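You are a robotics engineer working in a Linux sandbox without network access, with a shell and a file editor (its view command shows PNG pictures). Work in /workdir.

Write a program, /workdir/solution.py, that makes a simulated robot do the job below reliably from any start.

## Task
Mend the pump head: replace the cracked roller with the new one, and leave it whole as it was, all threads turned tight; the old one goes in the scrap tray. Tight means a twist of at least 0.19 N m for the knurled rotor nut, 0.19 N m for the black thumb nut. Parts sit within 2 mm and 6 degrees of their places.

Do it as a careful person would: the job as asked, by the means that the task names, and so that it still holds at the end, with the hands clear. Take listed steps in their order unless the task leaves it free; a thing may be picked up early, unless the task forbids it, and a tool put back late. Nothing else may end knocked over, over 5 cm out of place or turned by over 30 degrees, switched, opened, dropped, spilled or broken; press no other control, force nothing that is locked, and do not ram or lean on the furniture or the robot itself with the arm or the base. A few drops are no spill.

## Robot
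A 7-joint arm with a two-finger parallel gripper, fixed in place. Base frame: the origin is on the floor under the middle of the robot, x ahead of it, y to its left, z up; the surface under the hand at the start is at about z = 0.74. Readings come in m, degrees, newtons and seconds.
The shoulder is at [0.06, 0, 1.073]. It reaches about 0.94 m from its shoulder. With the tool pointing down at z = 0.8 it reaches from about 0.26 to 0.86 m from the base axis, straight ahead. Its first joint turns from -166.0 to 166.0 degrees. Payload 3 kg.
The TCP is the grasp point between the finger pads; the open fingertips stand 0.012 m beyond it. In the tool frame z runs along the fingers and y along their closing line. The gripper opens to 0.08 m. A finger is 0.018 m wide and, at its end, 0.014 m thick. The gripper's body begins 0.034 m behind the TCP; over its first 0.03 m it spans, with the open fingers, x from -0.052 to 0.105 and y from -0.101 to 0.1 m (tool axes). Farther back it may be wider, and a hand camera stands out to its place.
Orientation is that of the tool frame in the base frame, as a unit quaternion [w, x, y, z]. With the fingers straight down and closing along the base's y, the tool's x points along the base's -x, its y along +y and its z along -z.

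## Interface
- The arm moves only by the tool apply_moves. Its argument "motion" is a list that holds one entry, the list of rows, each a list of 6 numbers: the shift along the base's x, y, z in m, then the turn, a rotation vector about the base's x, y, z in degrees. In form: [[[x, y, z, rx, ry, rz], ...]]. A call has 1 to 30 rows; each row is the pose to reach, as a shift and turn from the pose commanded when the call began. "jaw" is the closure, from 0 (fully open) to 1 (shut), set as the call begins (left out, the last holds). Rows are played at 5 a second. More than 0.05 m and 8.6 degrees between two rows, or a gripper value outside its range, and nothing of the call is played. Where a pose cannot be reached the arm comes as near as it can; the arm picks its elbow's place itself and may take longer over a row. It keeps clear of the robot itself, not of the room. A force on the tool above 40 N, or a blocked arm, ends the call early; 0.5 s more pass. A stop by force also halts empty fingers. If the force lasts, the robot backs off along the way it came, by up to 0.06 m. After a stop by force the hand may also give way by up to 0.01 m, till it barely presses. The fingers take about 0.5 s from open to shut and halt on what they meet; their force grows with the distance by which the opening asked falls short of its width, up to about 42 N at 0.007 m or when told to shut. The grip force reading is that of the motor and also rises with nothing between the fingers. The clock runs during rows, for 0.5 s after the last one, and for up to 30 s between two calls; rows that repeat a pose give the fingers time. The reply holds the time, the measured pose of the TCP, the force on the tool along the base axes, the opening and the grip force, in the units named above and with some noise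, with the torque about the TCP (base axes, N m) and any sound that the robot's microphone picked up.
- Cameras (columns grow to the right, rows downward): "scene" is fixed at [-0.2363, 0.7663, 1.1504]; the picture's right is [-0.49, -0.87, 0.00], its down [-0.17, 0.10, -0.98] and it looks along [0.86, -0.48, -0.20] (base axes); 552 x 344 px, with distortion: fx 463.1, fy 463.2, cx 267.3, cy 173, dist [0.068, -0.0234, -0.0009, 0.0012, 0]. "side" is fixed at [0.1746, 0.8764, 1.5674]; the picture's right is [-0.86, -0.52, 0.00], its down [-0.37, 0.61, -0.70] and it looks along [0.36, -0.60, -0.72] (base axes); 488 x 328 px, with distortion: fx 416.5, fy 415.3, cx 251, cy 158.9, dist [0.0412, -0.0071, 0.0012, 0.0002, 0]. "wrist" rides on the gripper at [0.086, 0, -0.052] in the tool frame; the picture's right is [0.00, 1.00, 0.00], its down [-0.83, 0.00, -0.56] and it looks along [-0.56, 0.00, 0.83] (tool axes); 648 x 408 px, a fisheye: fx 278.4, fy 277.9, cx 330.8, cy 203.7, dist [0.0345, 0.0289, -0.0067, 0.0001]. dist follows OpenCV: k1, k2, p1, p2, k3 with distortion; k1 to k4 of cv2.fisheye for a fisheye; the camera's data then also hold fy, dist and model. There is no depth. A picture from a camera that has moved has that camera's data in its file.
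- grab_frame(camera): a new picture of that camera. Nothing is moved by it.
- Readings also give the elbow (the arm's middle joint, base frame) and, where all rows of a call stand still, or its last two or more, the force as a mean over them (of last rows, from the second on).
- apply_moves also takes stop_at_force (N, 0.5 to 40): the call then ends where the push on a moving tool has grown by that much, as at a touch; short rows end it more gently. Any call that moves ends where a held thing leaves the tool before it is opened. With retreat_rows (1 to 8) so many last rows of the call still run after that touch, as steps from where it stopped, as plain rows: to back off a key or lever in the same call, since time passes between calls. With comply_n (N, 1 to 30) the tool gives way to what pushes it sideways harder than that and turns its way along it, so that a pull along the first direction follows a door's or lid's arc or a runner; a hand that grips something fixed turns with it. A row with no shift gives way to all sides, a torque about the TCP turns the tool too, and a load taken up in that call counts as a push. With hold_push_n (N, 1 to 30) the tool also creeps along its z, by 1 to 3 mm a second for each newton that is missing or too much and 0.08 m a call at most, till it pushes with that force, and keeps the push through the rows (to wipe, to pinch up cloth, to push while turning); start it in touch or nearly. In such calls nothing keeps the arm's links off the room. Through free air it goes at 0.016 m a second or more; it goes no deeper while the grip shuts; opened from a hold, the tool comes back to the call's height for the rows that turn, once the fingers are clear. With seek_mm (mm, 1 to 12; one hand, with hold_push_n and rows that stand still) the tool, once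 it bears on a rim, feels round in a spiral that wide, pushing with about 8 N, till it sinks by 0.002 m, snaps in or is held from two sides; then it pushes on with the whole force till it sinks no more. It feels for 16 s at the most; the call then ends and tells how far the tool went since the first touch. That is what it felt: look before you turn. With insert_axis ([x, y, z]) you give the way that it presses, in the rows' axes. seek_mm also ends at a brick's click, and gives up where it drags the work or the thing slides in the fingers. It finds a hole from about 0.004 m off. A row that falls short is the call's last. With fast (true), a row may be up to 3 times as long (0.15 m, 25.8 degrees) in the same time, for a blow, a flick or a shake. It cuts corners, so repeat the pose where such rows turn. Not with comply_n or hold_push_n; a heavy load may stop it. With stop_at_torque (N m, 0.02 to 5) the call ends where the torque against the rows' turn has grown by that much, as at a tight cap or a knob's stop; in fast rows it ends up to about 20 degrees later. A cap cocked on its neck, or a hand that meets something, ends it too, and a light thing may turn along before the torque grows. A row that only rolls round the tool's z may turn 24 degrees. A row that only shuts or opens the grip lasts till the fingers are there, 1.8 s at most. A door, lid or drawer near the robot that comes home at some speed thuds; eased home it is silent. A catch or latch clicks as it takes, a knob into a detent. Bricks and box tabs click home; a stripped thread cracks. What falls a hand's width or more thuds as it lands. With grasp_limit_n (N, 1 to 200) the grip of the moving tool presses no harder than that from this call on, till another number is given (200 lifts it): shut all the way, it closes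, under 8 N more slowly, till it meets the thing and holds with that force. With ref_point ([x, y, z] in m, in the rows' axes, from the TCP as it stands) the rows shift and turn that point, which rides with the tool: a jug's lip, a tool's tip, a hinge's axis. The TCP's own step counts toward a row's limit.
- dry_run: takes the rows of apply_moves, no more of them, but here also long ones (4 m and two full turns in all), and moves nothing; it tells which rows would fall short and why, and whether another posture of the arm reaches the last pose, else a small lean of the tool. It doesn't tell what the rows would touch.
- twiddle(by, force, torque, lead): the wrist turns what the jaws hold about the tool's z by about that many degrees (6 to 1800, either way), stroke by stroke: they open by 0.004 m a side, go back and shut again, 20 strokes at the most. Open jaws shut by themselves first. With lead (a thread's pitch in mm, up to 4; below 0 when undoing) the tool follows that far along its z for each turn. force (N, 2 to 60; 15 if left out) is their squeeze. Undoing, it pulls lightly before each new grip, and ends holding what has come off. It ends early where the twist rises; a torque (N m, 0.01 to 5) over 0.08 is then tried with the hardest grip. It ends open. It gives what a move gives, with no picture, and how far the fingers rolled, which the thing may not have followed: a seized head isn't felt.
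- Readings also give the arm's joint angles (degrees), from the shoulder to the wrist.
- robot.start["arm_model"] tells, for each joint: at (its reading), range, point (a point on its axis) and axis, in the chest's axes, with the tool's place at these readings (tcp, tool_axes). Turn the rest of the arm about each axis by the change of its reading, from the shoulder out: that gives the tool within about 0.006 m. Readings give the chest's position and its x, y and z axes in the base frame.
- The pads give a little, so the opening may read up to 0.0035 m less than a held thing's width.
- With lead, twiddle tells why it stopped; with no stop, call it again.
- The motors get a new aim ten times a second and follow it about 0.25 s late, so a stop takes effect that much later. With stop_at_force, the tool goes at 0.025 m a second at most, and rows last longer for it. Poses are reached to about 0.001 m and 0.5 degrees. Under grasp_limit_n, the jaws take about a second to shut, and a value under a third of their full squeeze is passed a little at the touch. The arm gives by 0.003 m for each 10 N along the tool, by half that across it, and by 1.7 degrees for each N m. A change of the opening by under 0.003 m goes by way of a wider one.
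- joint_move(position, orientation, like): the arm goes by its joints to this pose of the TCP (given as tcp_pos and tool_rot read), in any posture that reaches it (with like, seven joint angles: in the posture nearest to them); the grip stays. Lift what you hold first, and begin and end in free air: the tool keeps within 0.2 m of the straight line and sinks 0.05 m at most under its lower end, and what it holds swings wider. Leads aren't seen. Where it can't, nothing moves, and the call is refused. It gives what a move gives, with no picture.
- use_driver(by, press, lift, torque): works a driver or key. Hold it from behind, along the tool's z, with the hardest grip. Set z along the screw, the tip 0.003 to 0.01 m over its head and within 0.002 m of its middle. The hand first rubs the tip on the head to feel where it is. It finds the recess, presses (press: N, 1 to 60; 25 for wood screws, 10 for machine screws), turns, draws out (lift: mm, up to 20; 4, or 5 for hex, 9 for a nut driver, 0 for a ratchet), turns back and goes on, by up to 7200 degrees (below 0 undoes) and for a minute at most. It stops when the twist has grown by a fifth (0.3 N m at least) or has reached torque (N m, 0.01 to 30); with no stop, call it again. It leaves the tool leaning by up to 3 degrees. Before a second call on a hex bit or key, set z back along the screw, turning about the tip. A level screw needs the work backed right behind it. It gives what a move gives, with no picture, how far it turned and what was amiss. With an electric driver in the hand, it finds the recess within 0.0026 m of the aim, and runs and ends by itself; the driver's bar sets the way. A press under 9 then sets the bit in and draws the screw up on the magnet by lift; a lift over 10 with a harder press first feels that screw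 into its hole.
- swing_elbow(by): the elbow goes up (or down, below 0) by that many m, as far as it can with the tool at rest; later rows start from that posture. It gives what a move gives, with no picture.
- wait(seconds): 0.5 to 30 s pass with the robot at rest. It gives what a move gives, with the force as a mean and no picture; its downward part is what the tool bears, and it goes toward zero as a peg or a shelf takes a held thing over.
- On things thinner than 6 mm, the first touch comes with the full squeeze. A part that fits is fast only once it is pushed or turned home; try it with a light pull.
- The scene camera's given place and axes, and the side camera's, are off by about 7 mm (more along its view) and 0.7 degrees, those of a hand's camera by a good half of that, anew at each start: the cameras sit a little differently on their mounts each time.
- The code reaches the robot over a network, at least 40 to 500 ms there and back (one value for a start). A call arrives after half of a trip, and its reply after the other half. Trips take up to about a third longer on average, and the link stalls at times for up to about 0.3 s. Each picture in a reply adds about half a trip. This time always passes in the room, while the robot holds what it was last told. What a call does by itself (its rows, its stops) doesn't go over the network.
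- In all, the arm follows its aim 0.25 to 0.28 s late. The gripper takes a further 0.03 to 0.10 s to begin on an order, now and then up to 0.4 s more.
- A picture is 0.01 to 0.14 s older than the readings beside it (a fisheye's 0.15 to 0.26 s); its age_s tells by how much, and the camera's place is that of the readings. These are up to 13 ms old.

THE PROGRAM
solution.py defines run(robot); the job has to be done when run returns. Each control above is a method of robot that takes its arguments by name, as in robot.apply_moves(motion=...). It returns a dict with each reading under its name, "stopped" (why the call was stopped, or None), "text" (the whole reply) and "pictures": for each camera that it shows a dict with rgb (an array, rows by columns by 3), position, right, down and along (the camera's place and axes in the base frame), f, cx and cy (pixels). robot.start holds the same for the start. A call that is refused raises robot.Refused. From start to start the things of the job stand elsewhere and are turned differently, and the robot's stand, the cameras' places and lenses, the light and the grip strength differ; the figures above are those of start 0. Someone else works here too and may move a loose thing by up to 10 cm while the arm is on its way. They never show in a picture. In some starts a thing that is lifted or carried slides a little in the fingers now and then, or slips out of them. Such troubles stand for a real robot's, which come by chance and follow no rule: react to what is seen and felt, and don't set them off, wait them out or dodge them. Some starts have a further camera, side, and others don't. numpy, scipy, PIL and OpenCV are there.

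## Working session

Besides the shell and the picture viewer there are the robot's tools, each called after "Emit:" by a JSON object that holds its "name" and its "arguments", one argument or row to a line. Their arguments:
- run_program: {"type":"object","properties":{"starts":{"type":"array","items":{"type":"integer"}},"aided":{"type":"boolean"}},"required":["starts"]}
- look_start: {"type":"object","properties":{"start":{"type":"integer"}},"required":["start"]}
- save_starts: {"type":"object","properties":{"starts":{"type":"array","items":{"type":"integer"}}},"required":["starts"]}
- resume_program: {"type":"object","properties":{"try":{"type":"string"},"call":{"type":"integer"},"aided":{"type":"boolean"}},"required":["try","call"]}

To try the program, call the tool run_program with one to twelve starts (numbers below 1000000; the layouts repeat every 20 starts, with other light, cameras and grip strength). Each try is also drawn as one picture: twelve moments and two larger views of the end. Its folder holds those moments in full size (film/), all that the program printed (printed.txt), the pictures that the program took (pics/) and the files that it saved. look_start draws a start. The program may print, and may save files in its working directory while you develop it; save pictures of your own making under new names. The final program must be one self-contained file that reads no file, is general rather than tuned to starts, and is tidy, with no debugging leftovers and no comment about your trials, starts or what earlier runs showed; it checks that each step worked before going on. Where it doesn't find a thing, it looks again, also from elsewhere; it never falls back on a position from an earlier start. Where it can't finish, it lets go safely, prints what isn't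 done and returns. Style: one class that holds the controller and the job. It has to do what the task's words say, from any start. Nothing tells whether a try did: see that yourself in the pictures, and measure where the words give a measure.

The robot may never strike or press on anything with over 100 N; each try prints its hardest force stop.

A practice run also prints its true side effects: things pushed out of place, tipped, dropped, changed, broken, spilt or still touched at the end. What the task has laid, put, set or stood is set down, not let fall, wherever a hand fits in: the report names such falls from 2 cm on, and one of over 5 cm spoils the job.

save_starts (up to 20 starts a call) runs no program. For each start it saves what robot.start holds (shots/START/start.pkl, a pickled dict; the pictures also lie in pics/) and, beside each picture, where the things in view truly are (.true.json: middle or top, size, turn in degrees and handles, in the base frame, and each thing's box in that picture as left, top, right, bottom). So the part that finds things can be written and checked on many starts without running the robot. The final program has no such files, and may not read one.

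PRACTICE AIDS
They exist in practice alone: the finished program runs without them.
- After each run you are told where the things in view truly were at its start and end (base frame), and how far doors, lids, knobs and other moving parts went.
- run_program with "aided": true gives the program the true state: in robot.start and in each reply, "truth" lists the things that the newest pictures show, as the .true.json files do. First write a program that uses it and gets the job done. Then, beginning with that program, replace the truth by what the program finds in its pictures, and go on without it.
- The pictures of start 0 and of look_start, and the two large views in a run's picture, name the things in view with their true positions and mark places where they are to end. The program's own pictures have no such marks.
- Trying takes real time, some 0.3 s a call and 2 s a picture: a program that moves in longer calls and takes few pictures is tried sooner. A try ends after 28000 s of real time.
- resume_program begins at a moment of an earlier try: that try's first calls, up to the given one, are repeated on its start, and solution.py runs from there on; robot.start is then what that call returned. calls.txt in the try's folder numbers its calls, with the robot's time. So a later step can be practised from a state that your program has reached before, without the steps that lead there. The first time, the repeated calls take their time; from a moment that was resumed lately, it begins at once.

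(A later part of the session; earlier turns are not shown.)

```bash
cd /workdir; ls; wc -l pump.py dev.py; sed -n 1,420p pump.py
```

```text
__pycache__
base0.py
cal0.py
dev.py
dr.py
drop1.py
ed.py
ins.py
lg.sh
lib.py
mkdev.sh
mos.py
mv.sh
off.py
old
pics
pump.py
rec.sh
runs
shots
solution.py
start0
t.py
tmp
tq.py
v1.py
vis.py
 1162 pump.py
   92 dev.py
 1254 total
"""Replace the cracked roller of the pump head.

Lengths are in mm and angles in degrees. A pose is (x, y, z, yaw) of the middle
of a thing's foot. The pump's frame has its origin under the rotor, u along the
line of the two posts and v toward the back.
"""
from itertools import chain
from types import SimpleNamespace

import cv2
import numpy as np
from scipy import ndimage
from scipy.optimize import least_squares
from scipy.spatial.transform import Rotation


class PumpHeadRepair:
    # Colour channels, as weights on red, green and blue.
    LIGHT = np.array([1, 1, 1]) / 3
    DARK = -LIGHT
    RED = np.array([1, -0.5, -0.5])
    TEAL = -RED
    BLUE = np.array([-1.0, 0, 1])
    YELLOW = np.array([0.5, 0.5, -1])

    UP = np.array([0, 0, 1.0])
    TABLE = 740            # nominal height, refined from the pictures
    CARRY = 215            # TCP height over the table that clears the pump
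    HIGH = 330             # TCP height for wide views
    FOLD, STRETCH = 400, 770   # comfortable distances from the shoulder to the wrist
    FINGERTIP = 12.3       # beyond the TCP
    ROLL_RANGE = (-200, 100)
    LEANS = (50, -35)      # the farthest that the hand can lean, either way, with its fingertips on the table
    THREAD = 6.5           # turns, of 1 mm each, from a nut's seat to the end of its thread
    TIGHT = 0.29           # N m, with a margin over the 0.19 asked
    POST, STUD_TOP, SHAFT_TOP, PIN_TOP, PIN_CIRCLE = 69, 172.5, 132.7, 111.5, 26
    OPEN_TABLE = (260, -200)
    WIDE_VIEWS = ((0, -240), (200, -220), (180, -20), (0, -20), (-200, -20), (-240, -220))

    def __init__(self, robot):
        self.robot = robot
        self.held = None
        self.read(robot.start)
        self.aim, self.aim_rot, self.tilt = self.tcp, self.rot, np.zeros(3)
        self.shoulder = 1000 * np.add(robot.start["chest position"], robot.start["arm_model"]["point"][0])
        self.mount = np.zeros(6)
        self.pump = None
        self.tray = None
        self.leaflet = None
        self.first_views = []
        self.before = []
        self.describe_pump()
        self.describe_parts()

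    # ---------------------------------------------------------------- shapes

    @staticmethod
    def place(pose, points):
        """Points of a thing's frame in the base frame."""
        c, s = np.cos(np.radians(pose[3])), np.sin(np.radians(pose[3]))
        return np.asarray(points, float) @ np.array([[c, s, 0], [-s, c, 0], [0, 0, 1]]) + pose[:3]

    @classmethod
    def local(cls, pose, points):
        """Points of the base frame in a thing's frame."""
        return cls.place([0, 0, 0, -pose[3]], np.asarray(points, float) - pose[:3])

    @staticmethod
    def nearest(angle, to, period=360):
        return to + (angle - to + period / 2) % period - period / 2

    @staticmethod
    def ring(u, v, radius, low, high, count=40, arc=(0, 360)):
        """Outline of an upright cylinder: rows of point, outward normal, bottom and top."""
        angles = np.radians(np.linspace(*arc, count, endpoint=False))
        return np.array([[u + radius * c, v + radius * s, c, s, low, high]
                         for c, s in zip(np.cos(angles), np.sin(angles))])

    @staticmethod
    def box(u, v, half_u, half_v, low, high, corner, count=6):
        """Outline of the straight sides of an upright box, without its corners."""
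        rows = []
        for sign in (-1, 1):
            for t in np.linspace(-1, 1, count):
                rows.append([u + sign * half_u, v + t * (half_v - corner), sign, 0, low, high])
                rows.append([u + t * (half_u - corner), v + sign * half_v, 0, sign, low, high])
        return np.array(rows)

    @classmethod
    def disc(cls, *bands):
        """Marks (point and expected shade) on circles given as radius, count, height, shade."""
        return np.array([(u, v, height, shade) for radius, count, height, shade in bands
                         for u, v in cls.ring(0, 0, radius, 0, 0, count)[:, :2]])

    def describe_pump(self):
        """The look and the solid shape of the pump, the scrap tray's label and the leaflet."""
        both = (-1, 1)
        clamps = np.vstack([self.box(37 * s, -57, 8, 7, 74, 90, 1.5) for s in both])
        race = self.ring(0, 0, 55, 76, 90, 48, (-20, 205))
        heads = [self.ring(self.POST * s, 0, 12.8, 166, 174) for s in both] + [self.ring(0, 0, 11.7, 156.3, 169.5)]
        self.body_outline = [(np.vstack([clamps, race]), self.DARK)]
        self.heads_outline = [(np.vstack(heads), self.DARK)]

        marks = [(37 * s, -57, 84, 0) for s in both] * 2
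        marks += [(u, v, 90, 0) for u, v in self.ring(0, 0, 50, 0, 0, 6, (-15, 237))[:, :2]]
        marks += [(78 * s, v, 74, 1) for s in both for v in (-64, -36, 62)]
        marks += [(u, -64, 74, 1) for u in (-62, -15, 0, 15, 62)] + [(50 * s, 64, 74, 1) for s in both]
        marks += [(u, -74, 50, 0) for u in (-60, -20, 20, 60)]
        marks += [(112 * s, v, 0, 0.55) for s in both for v in (-60, 0)] + [(u, -115, 0, 0.55) for u in (-60, 0, 60)]
        self.body_marks = np.array(marks, float)
        self.pump_marks = np.array(marks + [(u, 0, 167, 0) for u in (-self.POST, 0, self.POST)] * 3, float)

        solids = [self.box(0, 0, 89, 74, 0, 74, 0, 24), clamps, race, self.ring(0, 0, 4, 0, self.SHAFT_TOP, 8)]
        solids += [self.ring(self.POST * s, 0, radius, 0, top, 16)
                   for s in both for radius, top in ((12, 148), (3, self.STUD_TOP))]
        self.pump_solid = np.vstack(solids)[:, [0, 1, 5]]
        self.pump_roof = np.array([(u, v, 174) for u in range(-105, 106, 15) for v in range(-90, 91, 15)])

        label = [(u, 7 * s, 4, 1) for u in (-21, -7, 7, 21) for s in both]
        label += [(u, 17 * s, 4, 0) for u in (-30, -10, 10, 30) for s in both]
        self.label_marks = np.array(label + [(34 * r, 6 * s, 4, 0) for r in both for s in both], float)
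        self.tray_solid = self.box(0, 0, 57, 42, 0, 22, 0, 14)[:, [0, 1, 5]]

        sheet = [(u, 0.47 * h, h, 1) for u in range(-200, 201, 40) for h in (6, 22)]
        sheet += [(u, v, 0, 0) for u in range(-200, 201, 40) for v in (-7, -16)]
        sheet += [(u * s, 0.47 * h, h, u < 210) for s in both for h in (22, 50, 80, 110) for u in (202, 220)]
        self.leaflet_marks = np.array(sheet, float)
        self.leaflet_solid = np.array([(u, 0.47 * h, h) for u in range(-210, 211, 14) for h in range(0, 271, 10)])

    def describe_parts(self):
        """Each part: its measures, its seat in the pump's frame and how it shows in a picture.

        The part stands for its own upright posture. The postures of a fallen part also give the height of
        its middle before each of the quarter turns that stand it up.
        """
        def part(name, seat, spot, fallen=(), base=np.zeros((0, 6)), **shape):
            usual = dict(period=None, lying=False, thread=False, floor=0.15, room=(42, 30), radius=14, wrist_floor=0)
            new = SimpleNamespace(name=name, seat=np.array([*seat, 0.0]), spot=spot, pose=None, home=None, yaw=None,
                                  **{**usual, **shape})
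            new.solid = np.vstack([self.ring(0, 0, new.width / 2, 0, new.top, 12), base])[:, [0, 1, 5]]
            new.postures = [new, *fallen]
            return new

        def bore(radius, height):
            return self.ring(0, 0, radius, height, height, 20), self.DARK

        def turned(rows, yaw):
            pose = [0, 0, 0, yaw]
            return np.c_[self.place(pose, rows[:, :3])[:, :2], self.place(pose, rows[:, 2:5])[:, :2], rows[:, 4:]]

        def lying(radius, length, channel):
            spread, both = np.linspace(-1, 1, 7), (-1, 1)
            marks = [(0.3 * length * a, 0.55 * radius * b, 1.85 * radius, 1) for a in spread[::3] for b in spread[::3]]
            marks += [(0.4 * length * a, (radius + 5) * s, radius, 0) for a in spread[::3] for s in both]
            marks += [((length / 2 + 6) * s, 0.7 * radius * b, radius, 0) for b in spread[::3] for s in both]
            sides = [(0.4 * length * a, radius * s, 0, s, 0.73 * radius, 1.27 * radius) for a in spread for s in both]
            ends = [(length / 2 * s, radius * np.sin(a), s, 0, radius * (1 - np.cos(a)), radius * (1 + np.cos(a)))
                    for a in 0.7 * spread for s in both]
            return SimpleNamespace(marks=np.array(marks), outline=[(np.array(sides + ends), channel)],
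                                   period=180, lying=True, middles=(radius,))

        def nut(marks, hole, flank, channel):
            upright, inverted = ([(self.ring(0, 0, 12.8, top - flank, top), channel), bore(hole, 13)]
                                 for top in (13, 8))
            fallen = [SimpleNamespace(marks=marks, outline=inverted, period=None, lying=False, middles=(4, 12.8)),
                      lying(12.8, 9, channel)]
            return dict(width=25.6, top=13, thread=True, marks=marks, outline=upright, fallen=fallen)

        def roller(channel):
            return dict(width=22, top=26, grip=28, entry=self.PIN_TOP, fallen=[lying(10.9, 26, channel)],
                        outline=[(self.ring(0, 0, 10.9, 0, 26), channel), bore(3.2, 26)])

        self.thumb_nuts = [part(
            "thumb nut", (self.POST * s, 0, 161), (35 * s, -245), grip=16, entry=self.STUD_TOP, channel=self.DARK,
            floor=0.1, **nut(self.disc((1, 2, 13, 2.5), (6, 8, 13, 1), (10, 12, 13, 1), (19, 16, 9, 0)),
                             hole=3.2, flank=8, channel=self.DARK)
        ) for s in (-1, 1)]
        self.spacers = [part(
            "spacer", (self.POST * s, 0, 153), (140 + 35 * s, -245), width=16, top=8, grip=15, entry=self.STUD_TOP,
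            channel=self.BLUE, marks=self.disc((5.8, 12, 8, 1), (14, 16, 4, 0)),
            outline=[(self.ring(0, 0, 8, 0, 8), self.BLUE), bore(3.2, 8)], fallen=[lying(8, 8, self.BLUE)]
        ) for s in (-1, 1)]
        self.new_roller = part(
            "new roller", (0, 0, 78), (110, -175), channel=self.LIGHT + self.YELLOW, floor=0.05, **roller(None),
            marks=self.disc((0, 1, 26, -0.5), (1.5, 4, 26, -0.5), (6, 8, 26, 1), (8.5, 10, 26, 1), (14, 14, 26, 0)))
        self.old_roller = part(
            "cracked roller", (0, 0, 78), (110, -175), channel=self.YELLOW, **roller(self.YELLOW),
            marks=self.disc((7.5, 12, 26, 1), (21, 16, 13, 0)))
        self.rotor_nut = part(
            "rotor nut", (0, 0, 121.5), (-45, -175), grip=18, entry=self.SHAFT_TOP, wrist_floor=142.5,
            channel=self.LIGHT + 2 * self.YELLOW, floor=0.05,
            **nut(self.disc((0, 1, 13, -0.5), (2.2, 6, 13, -0.5), (7, 10, 13, 1), (10, 12, 13, 1), (16, 14, 13, 0)),
                  hole=4.2, flank=0, channel=None))

        arm = self.box(25, 0, 9, 7, 0, 5, 3)
        arm = arm[arm[:, 2] >= 0]
        self.plate = part(
            "rotor plate", (0, 0, 104.5), (40, -175), width=26, top=17, grip=20, entry=self.SHAFT_TOP, period=120,
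            room=(50, 48), radius=34, channel=self.RED, base=self.ring(0, 0, 34, 0, 5, 12),
            marks=self.disc((9, 6, 17, 1), (19, 3, 5, 1), (31, 3, 5, 1), (31, 3, 5, 1), (42, 12, 3, 0)),
            outline=[(np.vstack([turned(arm, yaw) for yaw in (0, 120, 240)]), self.RED),
                     (self.ring(0, 0, 4.4, 17, 17, 24), self.TEAL)])

        inside, outside = self.box(0, 0, 76, 48, 0, 3, 14, 5), self.box(0, 0, 91, 63, 0, 3, 28, 5)
        self.cover = part(
            "cover", (0, 0, 148), (-185, -215), width=23.4, top=22, grip=19.5, entry=self.STUD_TOP, period=180,
            room=(100, 70), radius=95, channel=self.TEAL, floor=0.02, base=self.box(0, 0, 83, 55, 0, 5, 5, 14),
            marks=np.array([(u, v, 3, shade) for rows, shade in ((inside, 1), (outside, 0)) for u, v in rows[:, :2]]),
            outline=[(self.box(0, 0, 83, 55, 0, 5, 22, 12), 2 * self.TEAL + self.DARK / 2),
                     (self.ring(0, 0, 11.7, 8.3, 21.5, 60), self.DARK)])
        self.parts = [*self.thumb_nuts, *self.spacers, self.cover, self.rotor_nut, self.plate,
                      self.old_roller, self.new_roller]

    # ---------------------------------------------------------------- seeing

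    def prepare(self, name, picture):
        rgb = np.asarray(picture["rgb"], np.float32)
        axes = np.array([picture["right"], picture["down"], picture["along"]], float).T
        return dict(picture, rgb=rgb, log=np.log(rgb + 12), on_hand=name == "wrist", gap=self.gap, pump=self.pump,
                    axes=Rotation.from_matrix(axes).as_matrix(), eye=1000 * np.array(picture["position"], float))

    def look(self):
        """A picture of the hand camera, once the arm has come to rest."""
        self.pause()
        return self.prepare("wrist", self.robot.grab_frame(camera="wrist")["pictures"]["wrist"])

    def camera(self, view):
        if not view["on_hand"]:
            return view["eye"], view["axes"]
        return (view["eye"] + view["axes"] @ self.mount[:3],
                view["axes"] @ Rotation.from_rotvec(self.mount[3:], degrees=True).as_matrix())

    def project(self, view, points):
        """Pixels of points, and whether each is in the picture and clear of the hand."""
        eye, axes = self.camera(view)
        x, y, z = np.moveaxis((points - eye) @ axes, -1, 0)
        k = view.get("dist", [0] * 5)
        if view.get("model") == "fisheye":
            radius = np.hypot(x, y) + 1e-9
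            angle = np.arctan2(radius, z)
            scale = angle * np.polyval([*k[::-1], 1], angle ** 2) / radius
            a, b, seen = x * scale, y * scale, angle < 1.05
        else:
            x, y = x / np.maximum(z, 1), y / np.maximum(z, 1)
            square = x * x + y * y
            scale = np.polyval([k[4], k[1], k[0], 1], square)
            a = x * scale + 2 * k[2] * x * y + k[3] * (square + 2 * x * x)
            b = y * scale + 2 * k[3] * x * y + k[2] * (square + 2 * y * y)
            seen = (z > 1) & (square < 1)
        column, row = view["f"] * a + view["cx"], view.get("fy", view["f"]) * b + view["cy"]
        height, width = view["rgb"].shape[:2]
        seen &= (column > 2) & (column < width - 3) & (row > 2) & (row < height - 3)
        if view["on_hand"]:
            past_pad = abs(a) - view["gap"] / 200
            seen &= (b < 0.55) & ((b < 0.26) | (past_pad < -0.04) | (past_pad > b - 0.08))
        return np.stack([column, row], -1), seen

    def sample(self, view, image, points):
        pixels, seen = self.project(view, points)
        values = cv2.remap(image, pixels.astype(np.float32), None, cv2.INTER_LINEAR)
        values[~seen] = np.nan
        return values

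    def grid(self, pose, half, step):
        u, v = np.meshgrid(*[step * np.arange(-half, half + 1)] * 2)
        return self.place(pose, np.stack([u, v, 0 * u], -1))

    def match(self, view, marks, channel, floor, centre, reach, step, yaws=(0,)):
        """Correlate marks with the picture for each foot place round centre: scores and their poses."""
        half, pad = int(reach / step), int(np.hypot(marks[:, 0], marks[:, 1]).max() / step) + 1
        grid = self.grid([*centre[:3], 0], half + pad, step)
        image = cv2.GaussianBlur((view["log"] @ channel).astype(np.float32), (0, 0), 0.7)
        layers = {h: self.sample(view, image, grid + h * self.UP) for h in set(marks[:, 2])}
        wanted = ((marks[:, 3] - marks[:, 3].mean()) / marks[:, 3].std() / len(marks)).astype(np.float32)
        size = 2 * half + 1
        best, best_yaw = np.zeros((size, size)), np.zeros((size, size))
        for yaw in yaws:
            shifts = pad + np.round(self.place([0, 0, 0, yaw], marks[:, :3]) / step).astype(int)
            stack = np.stack([layers[h][j:j + size, i:i + size] for (i, j, _), h in zip(shifts, marks[:, 2])])
            seen = np.isfinite(stack)
            stack[~seen] = 0
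            count = seen.sum(0, dtype=np.float32) + 1e-6
            stack = (stack - stack.sum(0) / count) * seen
            score = np.tensordot(wanted, stack, 1) / np.sqrt((stack ** 2).sum(0) / count + floor ** 2)
            better = score > best
            best[better], best_yaw[better] = score[better], yaw
        return best, np.dstack([grid[pad:-pad, pad:-pad], best_yaw])

    @staticmethod
    def peaks(scores, poses, least, apart=30, most=12):
        """The best poses that score at least so much, best first."""
        scores, found = scores.copy(), []
        while scores.max() >= least and len(found) < most:
            pose = poses[np.unravel_index(scores.argmax(), scores.shape)]
            scores[np.linalg.norm(poses[..., :2] - pose[:2], axis=-1) < apart] = 0
            found.append(pose.copy())
        return found

    def edges(self, view, outline, channel, pose, reach):
        """The picture's edges within reach pixels of an outline, and how much of the outline is in view."""
        normals = self.place([0, 0, 0, pose[3]], outline[:, 2:5] * [1, 1, 0])
        points = self.place(pose, outline[:, [0, 1, 5]])
        facing = ((self.camera(view)[0] - points) * normals).sum(1) > 0
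        heights = np.where(facing, outline[:, 4], outline[:, 5])
        points[:, 2] = pose[2] + heights
        pixels, seen = self.project(view, points)
        tangent = self.project(view, points + 0.1 * np.cross(self.UP, normals))[0] - pixels
        across = tangent[:, ::-1] * [1, -1] / np.linalg.norm(tangent, axis=1)[:, None]
        across *= np.sign(((self.project(view, points + 0.1 * normals)[0] - pixels) * across).sum(1))[:, None]
        steps = np.arange(-reach - 3, reach + 3.1, 0.25)
        probes = (pixels[:, None] + steps[:, None] * across[:, None]).astype(np.float32)
        profile = cv2.remap(view["rgb"], probes, None, cv2.INTER_CUBIC, borderMode=cv2.BORDER_REPLICATE)
        drop = -4 * ndimage.gaussian_filter1d(profile, 2.8, axis=1, order=1)[:, 12:-12]
        drop = np.linalg.norm(drop, axis=2) / 1.7 if channel is None else drop @ channel
        peak = drop.argmax(1)
        found = seen & (drop.max(1) > 1.5) & (peak > 0) & (peak < drop.shape[1] - 1)
        return np.c_[outline[:, :4], heights, pixels + steps[12 + peak, None] * across, across][found], seen.sum()

    def fit(self, views, model, pose, free, reaches=(6, 4, 2, 2), calibrate=False):
        """Fit outlines to edges by the free entries of pose, and by the camera's mount when calibrating.

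        Gives the pose and the share of the outlines that lies on edges.
        """
        state = np.r_[pose, 0.0, self.mount]
        free = [*free, 4, *(range(5, 11) if calibrate else ())]

        def misfit(values):
            state[free] = values
            self.mount = state[5:].copy()
            gaps = []
            for view, e, _ in seen:
                points = self.place(state, np.c_[e[:, :2] + state[4] * e[:, 2:4], e[:, 4]])
                gaps.append(((self.project(view, points)[0] - e[:, 5:7]) * e[:, 7:]).sum(1))
            return np.concatenate([*gaps, 0.05 * (values - start), 3 * state[4:5]])

        for reach in reaches:
            seen = [(view, *self.edges(view, *piece, state[:4], reach)) for view in views for piece in model]
            start = state[free]
            gaps = misfit(least_squares(misfit, start, loss="cauchy", f_scale=reach / 5).x)[:-len(free) - 1]
        return state[:4], (abs(gaps) < 0.8).sum() / max(sum(count for *_, count in seen), 20)

    def bare_table(self, view, pose):
        """Which cells of a 2 mm grid round pose belong to the largest plain stretch of table."""
        grid = self.grid(pose, 170, 2)
        flat = self.sample(view, cv2.GaussianBlur(view["log"], (0, 0), 0.8), grid)
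        flat = np.dstack([0.55 * flat @ self.LIGHT, flat @ self.RED, flat @ self.BLUE])
        slope = np.hypot(*(ndimage.gaussian_filter(flat, (0.8, 0.8, 0), order=order, truncate=2.5)
                           for order in ((1, 0, 0), (0, 1, 0))))
        patches, _ = ndimage.label(ndimage.binary_opening(slope.max(2) < 0.02, iterations=2))
        return patches == np.bincount(patches.ravel(), minlength=2)[1:].argmax() + 1, grid

    # ---------------------------------------------------------------- moving

    def read(self, reply):
        """Take in the readings. Raises InterruptedError if the held part has left the fingers."""
        self.reply = reply
        self.tcp = 1000 * np.array(reply["tcp_pos"], float)
        self.rot = Rotation.from_quat(np.roll(reply["tool_rot"], -1))
        self.gap = 1000 * reply["grip_width"]
        self.roll = reply["joint angles"][6]
        if self.held and self.gap < 4:
            part, self.held = self.held, None
            part.pose = np.r_[self.tcp[:2], self.pump[2:]]
            self.aim, self.aim_rot = self.tcp, self.rot
            raise InterruptedError(f"the {part.name} slipped out of the fingers")

    def pause(self):
        self.read(self.robot.wait(seconds=0.6))

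    def play(self, rows, opening=None, **options):
        """Play rows and keep track of the commanded pose. Gives the reason of a stop, or None."""
        rows = np.array(rows, float)
        if opening is not None:
            options["jaw"] = 1 - opening / 80
        self.read(self.robot.apply_moves(motion=[(rows * [1e-3, 1e-3, 1e-3, 1, 1, 1]).tolist()], **options))
        lag = (Rotation.from_rotvec(rows[-1, 3:], degrees=True) * self.aim_rot * self.rot.inv()).as_rotvec(degrees=True)
        short = self.aim + rows[-1, :3] - self.tcp
        if self.reply["stopped"]:
            lag, short = lag * (abs(lag) < 0.5), short * (abs(short) < 1)
        self.aim = self.tcp + np.clip(short, -1, 1)
        self.aim_rot = Rotation.from_rotvec(np.clip(lag, -0.4, 0.4), degrees=True) * self.rot
        return self.reply["stopped"]

    @staticmethod
    def attitude(yaw, lean=0, side=0):
        """The tool pointing down with its camera toward yaw, leant about its y and x axes."""
        return Rotation.from_euler("ZXY", [yaw, 180, lean], degrees=True) * Rotation.from_euler("x", side, degrees=True)

    def split(self, rot):
        """An attitude as the yaw of the upright tool and a tilt about a level axis."""
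        axis = rot.apply(self.UP)
        tilt = np.cross(axis, self.UP)
        tilt *= np.degrees(np.arccos(np.clip(-axis[2], -1, 1))) / max(np.linalg.norm(tilt), 1e-9)
        x, y, _ = (Rotation.from_rotvec(-tilt, degrees=True) * rot).apply([1, 0, 0])
        return np.degrees(np.arctan2(y, x)), tilt

    def homeward(self, point):
        """The yaw from point toward the shoulder; the wrist's roll is zero at that yaw."""
        x, y = self.shoulder[:2] - point[:2]
        return np.degrees(np.arctan2(y, x))

    def go(self, path, rot=None, step=35, **options):
        """Move straight to a point, or along several, turning the way that keeps the wrist within its range."""
        path = np.vstack([self.aim, path])
        lengths = np.r_[0, np.cumsum(np.linalg.norm(np.diff(path, axis=0), axis=1) + 1e-9)]
        yaw, tilt = self.split(self.aim_rot)
        yaw, turn = self.nearest(yaw, self.homeward(path[0]) - self.roll), 0
        if rot is not None:
            home = self.nearest(self.homeward(path[-1]), self.homeward(path[0]))
            goal_yaw, self.tilt = self.split(rot)
            turn = self.nearest(goal_yaw, home - np.mean(self.ROLL_RANGE)) - yaw
        tip = self.tilt - tilt
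        count = int(max(lengths[-1] / step, np.hypot(turn, np.linalg.norm(tip)) / 8)) + 1
        shares = np.r_[np.arange(1, count + 1) / count, 1]
        size = 20 if abs(turn) > 160 else 29
        for first in range(0, count, size):
            rows = []
            for share in shares[first:first + size + 1]:
                point = [np.interp(share * lengths[-1], lengths, axis) for axis in path.T]
                goal = Rotation.from_rotvec(tilt + share * tip, degrees=True) * self.attitude(yaw + share * turn)
```

```bash
cd /workdir; sed -n 420,800p pump.py
```

```text
                goal = Rotation.from_rotvec(tilt + share * tip, degrees=True) * self.attitude(yaw + share * turn)
                rows.append(np.r_[point - self.aim, (goal * self.aim_rot.inv()).as_rotvec(degrees=True)])
            if np.linalg.norm(rows[0][:3]) > 45 or np.linalg.norm(rows[0][3:]) > 8.5:
                return "the pose is out of reach"
            stop = self.play(rows, **options)
            if stop:
                return stop
        return None

    def lower(self, z, step=5, force=4):
        """Go straight to height z, or till something is touched. Gives the reason of a stop, or None."""
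        return self.go(np.r_[self.aim[:2], z], step=step, stop_at_force=force)

    def rise(self):
        """Go straight up to the carrying height."""
        height = (self.TABLE if self.pump is None else self.pump[2]) + self.CARRY
        if self.tcp[2] < height - 5:
            self.go(np.r_[self.aim[:2], height], step=15 if self.held else 25)

    def travel(self, point, rot, height=CARRY, **options):
        """Go over everything to a height above point, or as near as the arm reaches."""
        self.rise()
        goal = np.r_[point[:2], self.pump[2] + height]
        wrist = goal - 207 * rot.apply(self.UP) - self.shoulder
        excess = np.hypot(*wrist[:2]) - np.sqrt((self.STRETCH + 25) ** 2 - wrist[2] ** 2)
        goal[:2] -= max(excess, 0) * wrist[:2] / np.hypot(*wrist[:2])
        stop = self.go(goal, rot, step=25 if self.held else 35, **options)
        if stop:
            self.pause()
            raise RuntimeError(f"the arm was stopped on its way ({stop})")

    def carry(self, point, rot):
        """Bring the held part over point, no higher than it and the hand need to pass over everything."""
        part = self.held
        things = np.vstack([self.place(self.pump, self.pump_roof), *self.obstacles(part)])
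        path = np.linspace(self.aim, point, 60)
        apart = np.linalg.norm(path[:, None, :2] - things[:, :2], axis=-1)
        hang = max(-self.rot.apply(part.offset)[2], self.FINGERTIP) + 12
        needs = [things[:, 2] + over - 2 * np.maximum(apart - radius, 0)
                 for over, radius in ((hang, part.radius + 18), (-22, 125))]
        path[:, 2] = np.maximum(np.max(needs, axis=(0, 2)), self.pump[2] + hang + 35)
        if path[0, 2] > self.aim[2] + 3 and self.go(path[0], step=15) or self.go(path[1:], rot, step=22):
            self.track_pump()
            self.travel(point, rot)

    def view_from(self, u, v, height=CARRY):
        """A picture from above a place in the pump's frame, with the camera on the robot's side."""
        self.travel(self.place(self.pump, [u, v, 0]), self.attitude(self.pump[3] - 90), height)
        return self.look()

    def view_over(self, pose):
        """A close picture of a place on the table, taken from well in front of the leaflets."""
        u, v, _ = self.local(self.pump, pose[:3])
        return self.view_from(u, min(v, 120))

    def wide_views(self):
        """Pictures of the whole table round the pump, taken one by one."""
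        return (self.view_from(u, v, self.HIGH) for u, v in self.WIDE_VIEWS)

    def align(self, point, tolerance=0.8, attempts=3):
        """Come closer to point, in x and y, than the motors' dead band, by stepping aside and back."""
        for attempt in range(attempts):
            error = point[:2] - self.tcp[:2]
            if np.hypot(*error) < tolerance:
                return
            wrong = abs(error) > 0.6 * tolerance
            shift = np.r_[error * wrong * (0.8 if attempt == 0 or np.hypot(*error) > 1 else 0.4), 0, 0, 0, 0]
            aside = np.r_[wrong * (1.3 + 0.37 * (attempt % 3)) * (-1) ** attempt, 0, 0, 0, 0]
            if self.play([shift + aside, shift, shift], stop_at_force=5):
                return

    def turn_wrist(self, roll, pace=23.5, **options):
        """Roll the tool toward that angle of the last joint, after a still row for the fingers. Gives the turns."""
        yaw, before = self.split(self.rot)[0], self.roll
        turn = np.clip(self.roll - roll, -28 * pace, 28 * pace)
        count = int(abs(turn) / pace) + 1
        self.play([[0, 0, 0, 0, 0, turn * i / count] for i in range(count + 1)], **options)
        return abs(self.nearest(yaw - self.split(self.rot)[0], self.roll - before)) / 360

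    def set_jaws(self, opening):
        self.play([[0] * 6] * 2, opening)

    # ---------------------------------------------------------------- planning

    def on_pump(self, seat):
        return np.r_[self.place(self.pump, seat[:3]), self.pump[3] + seat[3]]

    def obstacles(self, part):
        """Points on everything that the hand has to keep clear of, thing by thing."""
        things = [(self.pump, self.pump_solid), (self.leaflet, self.leaflet_solid), (self.tray, self.tray_solid)]
        things += [(self.on_pump(other.seat) if other.pose is None else other.pose, other.solid)
                   for other in self.parts if other is not part]
        return [self.place(pose, solid) for pose, solid in things if pose is not None]

    def awkwardness(self, part, point, opening):
        """A function of yaw and lean that tells how cramped and strained the hand is when it comes down on point."""
        half = opening / 2
        # Boxes of the hand in the tool's frame: x from, x to, |y| from, |y| to, z up to.
        hand = np.array([(-9, 9, half, half + 14, 12), (-9, 9, half, half + 32, -12), (-30, 30, -1, 102, -34),
                         (-52, 0, -1, 20, -34), (67, 105, -1, 17, -34), (0, 67, -1, 10, -72), (-50, 50, -1, 50, -100)])
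        things = [thing[np.hypot(*(thing - point).T[:2]) < 220] - point for thing in self.obstacles(part)]
        things = [np.vstack([thing - drop * self.UP for drop in (0, 30, 60, 100)]) for thing in things if len(thing)]

        def room(points):
            x, y, z = points.T[..., None]
            return np.max([hand[:, 0] - x, x - hand[:, 1], hand[:, 2] - abs(y), abs(y) - hand[:, 3],
                           z - hand[:, 4]], axis=0).min()

        def cost(yaw, lean):
            rot = self.attitude(yaw, lean)
            crowding = sum(max(12 - room(rot.inv().apply(thing)), 0) for thing in things)
            stretch = np.linalg.norm(point - 207 * rot.apply(self.UP) - self.shoulder)
            roll = self.nearest(self.homeward(point) - yaw, np.mean(self.ROLL_RANGE))
            return (10 * crowding + 3 * max(stretch - self.STRETCH, 0) + max(self.FOLD - stretch, 0)
                    + 0.1 * abs(self.nearest(yaw - self.pump[3] + 90, 0))
                    + 1000 * (not self.ROLL_RANGE[0] < roll < self.ROLL_RANGE[1]))

        return cost

    def stance(self, part, point, yaws, leans=(0,), shunned=(), opening=None):
        """The yaw and lean with which the hand comes down on point with the most room and least effort."""
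        awkward = self.awkwardness(part, point, opening or part.width + 10)

        def cost(choice):
            yaw, lean = choice
            return (awkward(yaw, lean) + (40 + abs(lean)) * (lean != 0)
                    + sum(200 for bad in shunned if abs(self.nearest(yaw - bad, 0, 180)) < 25))

        return min(((yaw, lean) for yaw in yaws for lean in leans), key=cost)

    def free_spot(self, part):
        """A pose on the bare table in front of the pump with room for the part and the fingers."""
        for u in (part.spot[0] / 2, -200, 200):
            centre = self.on_pump([u, -220, 0, 0])
            bare, grid = self.bare_table(self.view_from(u, -225), centre)
            fits = ndimage.minimum_filter(bare, (part.room[1], part.room[0]), mode="constant")
            where = self.local(self.pump, grid)
            fits &= (where[..., 1] < -165) & (np.linalg.norm(grid[..., :2] - self.shoulder[:2], axis=-1) > 310)
            for other in self.parts:
                if other is not part and other.pose is not None:
                    apart = abs(where - self.local(self.pump, other.pose[:3]))[..., :2]
                    fits &= (apart > np.add(part.room, other.room) - 22).any(-1)
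            if fits.any():
                return np.r_[grid[fits][np.linalg.norm(where[fits][:, :2] - part.spot, axis=1).argmin()], self.pump[3]]
        raise RuntimeError(f"there is no free place for the {part.name}")

    # ---------------------------------------------------------------- finding

    def find_pump(self):
        """Find the pump roughly in whatever pictures there are, then closely from above."""
        foot = np.r_[self.shoulder[:2], self.TABLE]
        views = [self.prepare(*item) for item in self.robot.start["pictures"].items()]
        bearing = self.homeward(self.tcp) + 180
        for swing in (0, -45, 45, -90, 90, None):
            maps = [self.match(view, self.pump_marks, self.LIGHT, 0.1, foot, 880, 6, range(0, 360, 10))
                    for view in views]
            poses = maps[0][1]
            votes = sum(np.maximum(ndimage.maximum_filter(scores, 9) - 0.5, 0) for scores, _ in maps)
            votes = ndimage.uniform_filter(votes, 5) * (abs(np.linalg.norm(poses[..., :3] - foot, axis=-1) - 620) < 260)
            for guess in self.peaks(votes, poses, 0.2, apart=150, most=2):
                rot = self.attitude(self.homeward(guess))
                self.go(guess[:3] + self.HIGH * self.UP + rot.apply([40, 0, 0]), rot, opening=36)
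                found = self.peaks(*self.match(self.look(), self.pump_marks, self.LIGHT, 0.1, guess, 150, 2,
                                               range(0, 360, 4)), 0.75)
                if found and self.calibrate(found[0]):
                    return
            if swing is not None:
                self.go(self.place([*foot, bearing + swing], [340, 0, 420]), self.attitude(bearing + swing + 180))
                views = [self.look()]
        raise RuntimeError("the pump was not found")

    def calibrate(self, guess):
        """Measure the pump's pose and the hand camera's mount together, from several sides."""
        self.pump = guess
        views = [self.view_from(0, -20, self.HIGH)]
        for u, v, height, yaw, side in ((0, 0, 215, -90, 0), (-28, 20, 238, -90, 20), (28, 20, 238, -90, -20),
                                        (10, 6, 260, -150, 0), (-10, 6, 260, -30, 0), (0, 25, 235, -90, 0)):
            self.travel(self.place(guess, [u, v, 0]), self.attitude(guess[3] + yaw, side=side), height)
            views.append(self.look())
        pose, _ = self.fit(views[:1], self.heads_outline, guess, (0, 1, 3), (8, 5, 3))
        pose, _ = self.fit(views, self.heads_outline, pose, (0, 1, 3), (16, 12, 8, 5), calibrate=True)
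        pose, quality = self.fit(views, self.heads_outline + self.body_outline, pose, (0, 1, 2, 3), (4, 3, 2, 2),
                                 calibrate=True)
        self.pump = pose if quality > 0.6 else None
        if self.pump is None:
            self.mount = np.zeros(6)
        return self.pump is not None

    def pump_unmoved(self):
        """Whether a picture from where the hand is shows the pump at its known pose."""
        pose, quality = self.fit([self.look()], self.body_outline, self.pump, (0, 1, 3), (4, 3, 2))
        return quality > 0.45 and np.hypot(*(pose - self.pump)[:2]) < 1.2 and abs(pose[3] - self.pump[3]) < 1

    def track_pump(self):
        """Check that the pump still stands where it stood, and follow it if not. Gives the picture."""
        for height in (self.CARRY, self.CARRY, self.HIGH, self.CARRY):
            view = self.view_from(0, 0, height)
            pose, quality = self.fit([view], self.body_outline, self.pump, (0, 1, 3), (4, 3, 2))
            if quality > 0.55 and height == self.CARRY:
                if np.hypot(*(pose - self.pump)[:2]) > 0.5 or abs(pose[3] - self.pump[3]) > 0.4:
                    self.pump = pose
                return view
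            found = self.peaks(*self.match(view, self.body_marks, self.LIGHT, 0.1, self.pump, 130, 2,
                                           self.pump[3] + np.arange(-45, 46, 3)), 0.7)
            if found:
                self.pump = self.fit([view], self.body_outline, found[0], (0, 1, 3), (8, 5, 3, 2))[0]
        raise RuntimeError("the pump is no longer to be seen")

    def find_leaflet(self):
        """The leaflet that stands behind the pump, which the hand has to keep clear of."""
        scores, poses = self.match(self.view_from(-40, 80, self.HIGH), self.leaflet_marks, self.LIGHT, 0.05,
                                   self.place(self.pump, [0, 200, 0]), 300, 3, self.pump[3] + np.arange(-35, 36, 2))
        u, v, _ = self.local(self.pump, poses[..., :3]).T
        self.leaflet = next(iter(self.peaks(scores * ((v > 80) & (v < 330) & (abs(u) < 280)).T, poses, 0.55)), None)

    def labels(self, view, centre, reach):
        """Poses round centre at which the picture shows the scrap tray's label."""
        return self.peaks(*self.match(view, self.label_marks, self.YELLOW, 0.15, centre, reach, 3,
                                      range(0, 180, 10)), 0.78)

    def find_tray(self):
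        """Find the scrap tray by its label and confirm it from straight above."""
        def guesses():
            if self.tray is not None:
                yield self.tray
            for view in chain(self.first_views[2:] + self.first_views[:2], self.wide_views()):
                yield from self.labels(view, self.pump, 480)

        for guess in guesses():
            found = self.labels(self.view_over(guess), guess, 130)
            if found:
                self.tray = found[0]
                return
        raise RuntimeError("the scrap tray was not found")

    def candidates(self, view, part, postures, centre, reach, least=0.66):
        """Poses on the table round centre at which the picture looks like the part, best first."""
        def possible(pose):
            others = [other.pose for other in self.parts if other is not part and other.pose is not None]
            under_pump = (abs(self.local(self.pump, pose[:3])[:2]) < (91, 76)).all()
            on_leaflet = (self.leaflet is not None
                          and (abs(self.local(self.leaflet, pose[:3])[:2] - (0, 300)) < (215, 305)).all())
            return (not under_pump and not on_leaflet and np.hypot(*(pose - self.pump)[:2]) < 480
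                    and np.hypot(*(pose[:2] - self.shoulder[:2])) < self.STRETCH + 110
                    and all(np.hypot(*(pose - other)[:2]) > 15 for other in others))

        maps = [self.match(view, posture.marks, part.channel, part.floor, [*centre[:2], self.pump[2]], reach,
                           3 if part.period else 1.5,
                           self.pump[3] + np.arange(0, posture.period or 1, 5 if part.period else 15))
                for posture in postures]
        return list(filter(possible, self.peaks(*map(np.vstack, zip(*maps)), least)))

    def recognise(self, views, postures, pose):
        """The posture that fits the pictures best and its pose, or None. Two pictures also give the height."""
        free = (0, 1, 2)[:len(views) + 1]
        fits = [(posture, *self.fit(views, posture.outline, pose + [0, 0, 0, turn],
                                    (*free, 3) if posture.period else free, (5, 4, 2, 2)))
                for posture in postures for turn in range(0, 180 if posture.lying else 1, 30)]
        posture, pose, quality = max(fits, key=lambda found: found[2] - 0.1 * found[0].lying)
        return (posture, pose) if quality > (0.66 if posture.lying and len(views) == 1 else 0.5) else None

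    def sightings(self, part, postures):
        """Poses at which the part is seen from close above, each with its picture.

        The place where it was last known comes first, then wide views of the table. A part that has been lost
        is not among the look-alikes that the first wide views showed already.
        """
        def guesses():
            if part.pose is None:
                for view in chain(self.first_views, self.wide_views()):
                    yield from [(pose, 40) for pose in self.candidates(view, part, postures, self.pump, 480)[:2]]
            else:
                yield from [(part.pose, 40), (part.pose, 150)]
                for first, view in zip(self.first_views, self.wide_views()):
                    yield from [(pose, 40) for pose in self.candidates(view, part, postures, self.pump, 480)
                                if not self.candidates(first, part, postures, pose, 9, least=0.5)][:2]

        for guess, reach in guesses():
            view = self.view_over(guess)
            for pose in self.candidates(view, part, postures, guess, reach)[:3]:
                found = self.recognise([view], postures, pose)
                if found:
                    yield found[1], view

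    def photograph(self):
        """Two pictures of the pump, always from the same places."""
        return [self.track_pump(), self.view_from(95, 0, 240)]

    def find_on_pump(self, part):
        """The middle of a part that has fallen on the pump: where both pictures differ from those before. Or None."""
        def change(pair, points):
            old, new = (self.sample(view, cv2.GaussianBlur(view["log"], (0, 0), 0.8), self.place(view["pump"], points))
                        for view in pair)
            new -= np.nanmedian(new - old, axis=(0, 1))
            low, high = ndimage.minimum_filter(old, (3, 3, 1)), ndimage.maximum_filter(old, (3, 3, 1))
            return np.clip(np.nan_to_num(np.maximum(new - high, low - new).max(2)) / 0.2 - 0.3, 0, 1)

        pairs = list(zip(self.before, self.photograph()))
        points = np.array([self.grid([0, 0, height, 0], 66, 1.5) for height in range(77, 172, 3)])
        scores = np.array([np.prod([change(pair, layer) for pair in pairs], axis=0) for layer in points])
        scores = ndimage.gaussian_filter(scores, (1, part.width / 4, part.width / 4))
        seat = part.seat[:3] + part.top / 2 * self.UP
        ray = self.local(self.pump, np.mean([new["eye"] for _, new in pairs], axis=0)) - seat
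        emptied = np.linalg.norm(np.cross(points - seat, ray), axis=-1) < (part.width / 2 + 2) * np.linalg.norm(ray)
        resting = (abs(points) < (92, 77, 124)).all(-1)
        if part.seat[2] > self.cover.seat[2]:
            resting = np.where((abs(points[..., :2]) < (86, 56)).all(-1), points[..., 2] > 153, resting)
        tops = (scores == ndimage.maximum_filter(scores, 5)) & (scores > 0.18) & resting & ~emptied
        return self.place(self.pump, points[tops][scores[tops].argmax()]) if tops.any() else None

    def find_rotor_angle(self):
        """The angle of the rotor, from the arms of its plate; it places the plate's seat."""
        for v in (0, 25, -20):
            view = self.view_from(0, v)
            found = self.peaks(*self.match(view, self.plate.marks, self.RED, 0.15, self.on_pump(self.plate.seat), 4,
                                           1, self.pump[3] + np.arange(0, 120, 3)), 0.6)
            if found:
                pose, quality = self.fit([view], self.plate.outline[:1],
                                         np.r_[self.on_pump(self.plate.seat)[:3], found[0][3]], (0, 1, 3), (4, 3, 2))
                if quality > 0.45:
                    self.plate.seat[3] = pose[3] - self.pump[3]
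                    return
        raise RuntimeError("the rotor plate was not recognised")

    def find_cracked_roller(self):
        """The seat of the cracked roller: it is discoloured, the sound ones are pale."""
        pins = [self.place([0, 0, 0, self.plate.seat[3] + turn], [self.PIN_CIRCLE, 0, 0]) for turn in (0, 120, 240)]
        face = self.ring(0, 0, 7, 0, 104, 24)[:, [0, 1, 5]]
        for v in (25, 0, -20):
            view = self.view_from(0, v)
            points = self.place(self.pump, [pin + face for pin in pins])
            tint = np.nanmedian(self.sample(view, view["log"], points) @ self.YELLOW, axis=1)
            order = np.argsort(tint)
            if tint[order[2]] - tint[order[1]] > 0.25:
                self.old_roller.seat[:2] = self.new_roller.seat[:2] = pins[order[2]][:2]
                rim = self.ring(0, 0, 11, 0, 104, 16)[:, [0, 1, 5]]
                self.pump_solid = np.vstack([self.pump_solid, pins[order[0]] + rim, pins[order[1]] + rim])
                return
        raise RuntimeError("no roller looks cracked")

    # ---------------------------------------------------------------- handling

    def grips(self, part):
        """Whether the shut fingers stand as far apart as the part is wide."""
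        return -3.8 < self.gap - part.width < 1

    def grasp(self, part, point, rot):
        """Lower the open fingers round a part till the TCP is at point, and shut them. False if they miss it."""
        above = point[2] + part.top - part.grip + self.FINGERTIP + 4
        if self.go(np.r_[point[:2], above], rot, step=4, stop_at_force=4):
            return False
        self.align(point)
        self.lower(point[2], step=3)
        if self.tcp[2] > point[2] + 2:
            return False
        self.set_jaws(0)
        if self.grips(part):
            return True
        self.release(part)
        return False

    def hold(self, part, pose, lean=0):
        """Note how the part at pose sits between the fingers, which have centred it."""
        part.offset = self.rot.inv().apply(pose[:3] - self.tcp) * [1, 0, 1]
        part.twist = self.split(self.rot)[0] - pose[3] if part.period else 0
        part.lean, part.pose, self.held = lean, None, part

    def tool_for(self, part, pose, yaw):
        """The TCP and attitude that put the held part's foot at pose."""
        rot = self.attitude(yaw, part.lean)
        return pose[:3] - rot.apply(part.offset), rot

    def release(self, part):
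        self.held = None
        self.set_jaws(part.width + 10)

    def seat_yaw(self, part):
        """The tool's yaw for working at the part's seat; down between the posts the hand needs room."""
        if part.yaw is None:
            point = self.on_pump(part.seat)[:3] + part.grip * self.UP
            yaws = (-90,) if part.seat[2] + part.grip + 36 > self.STUD_TOP else range(0, 360, 15)
```

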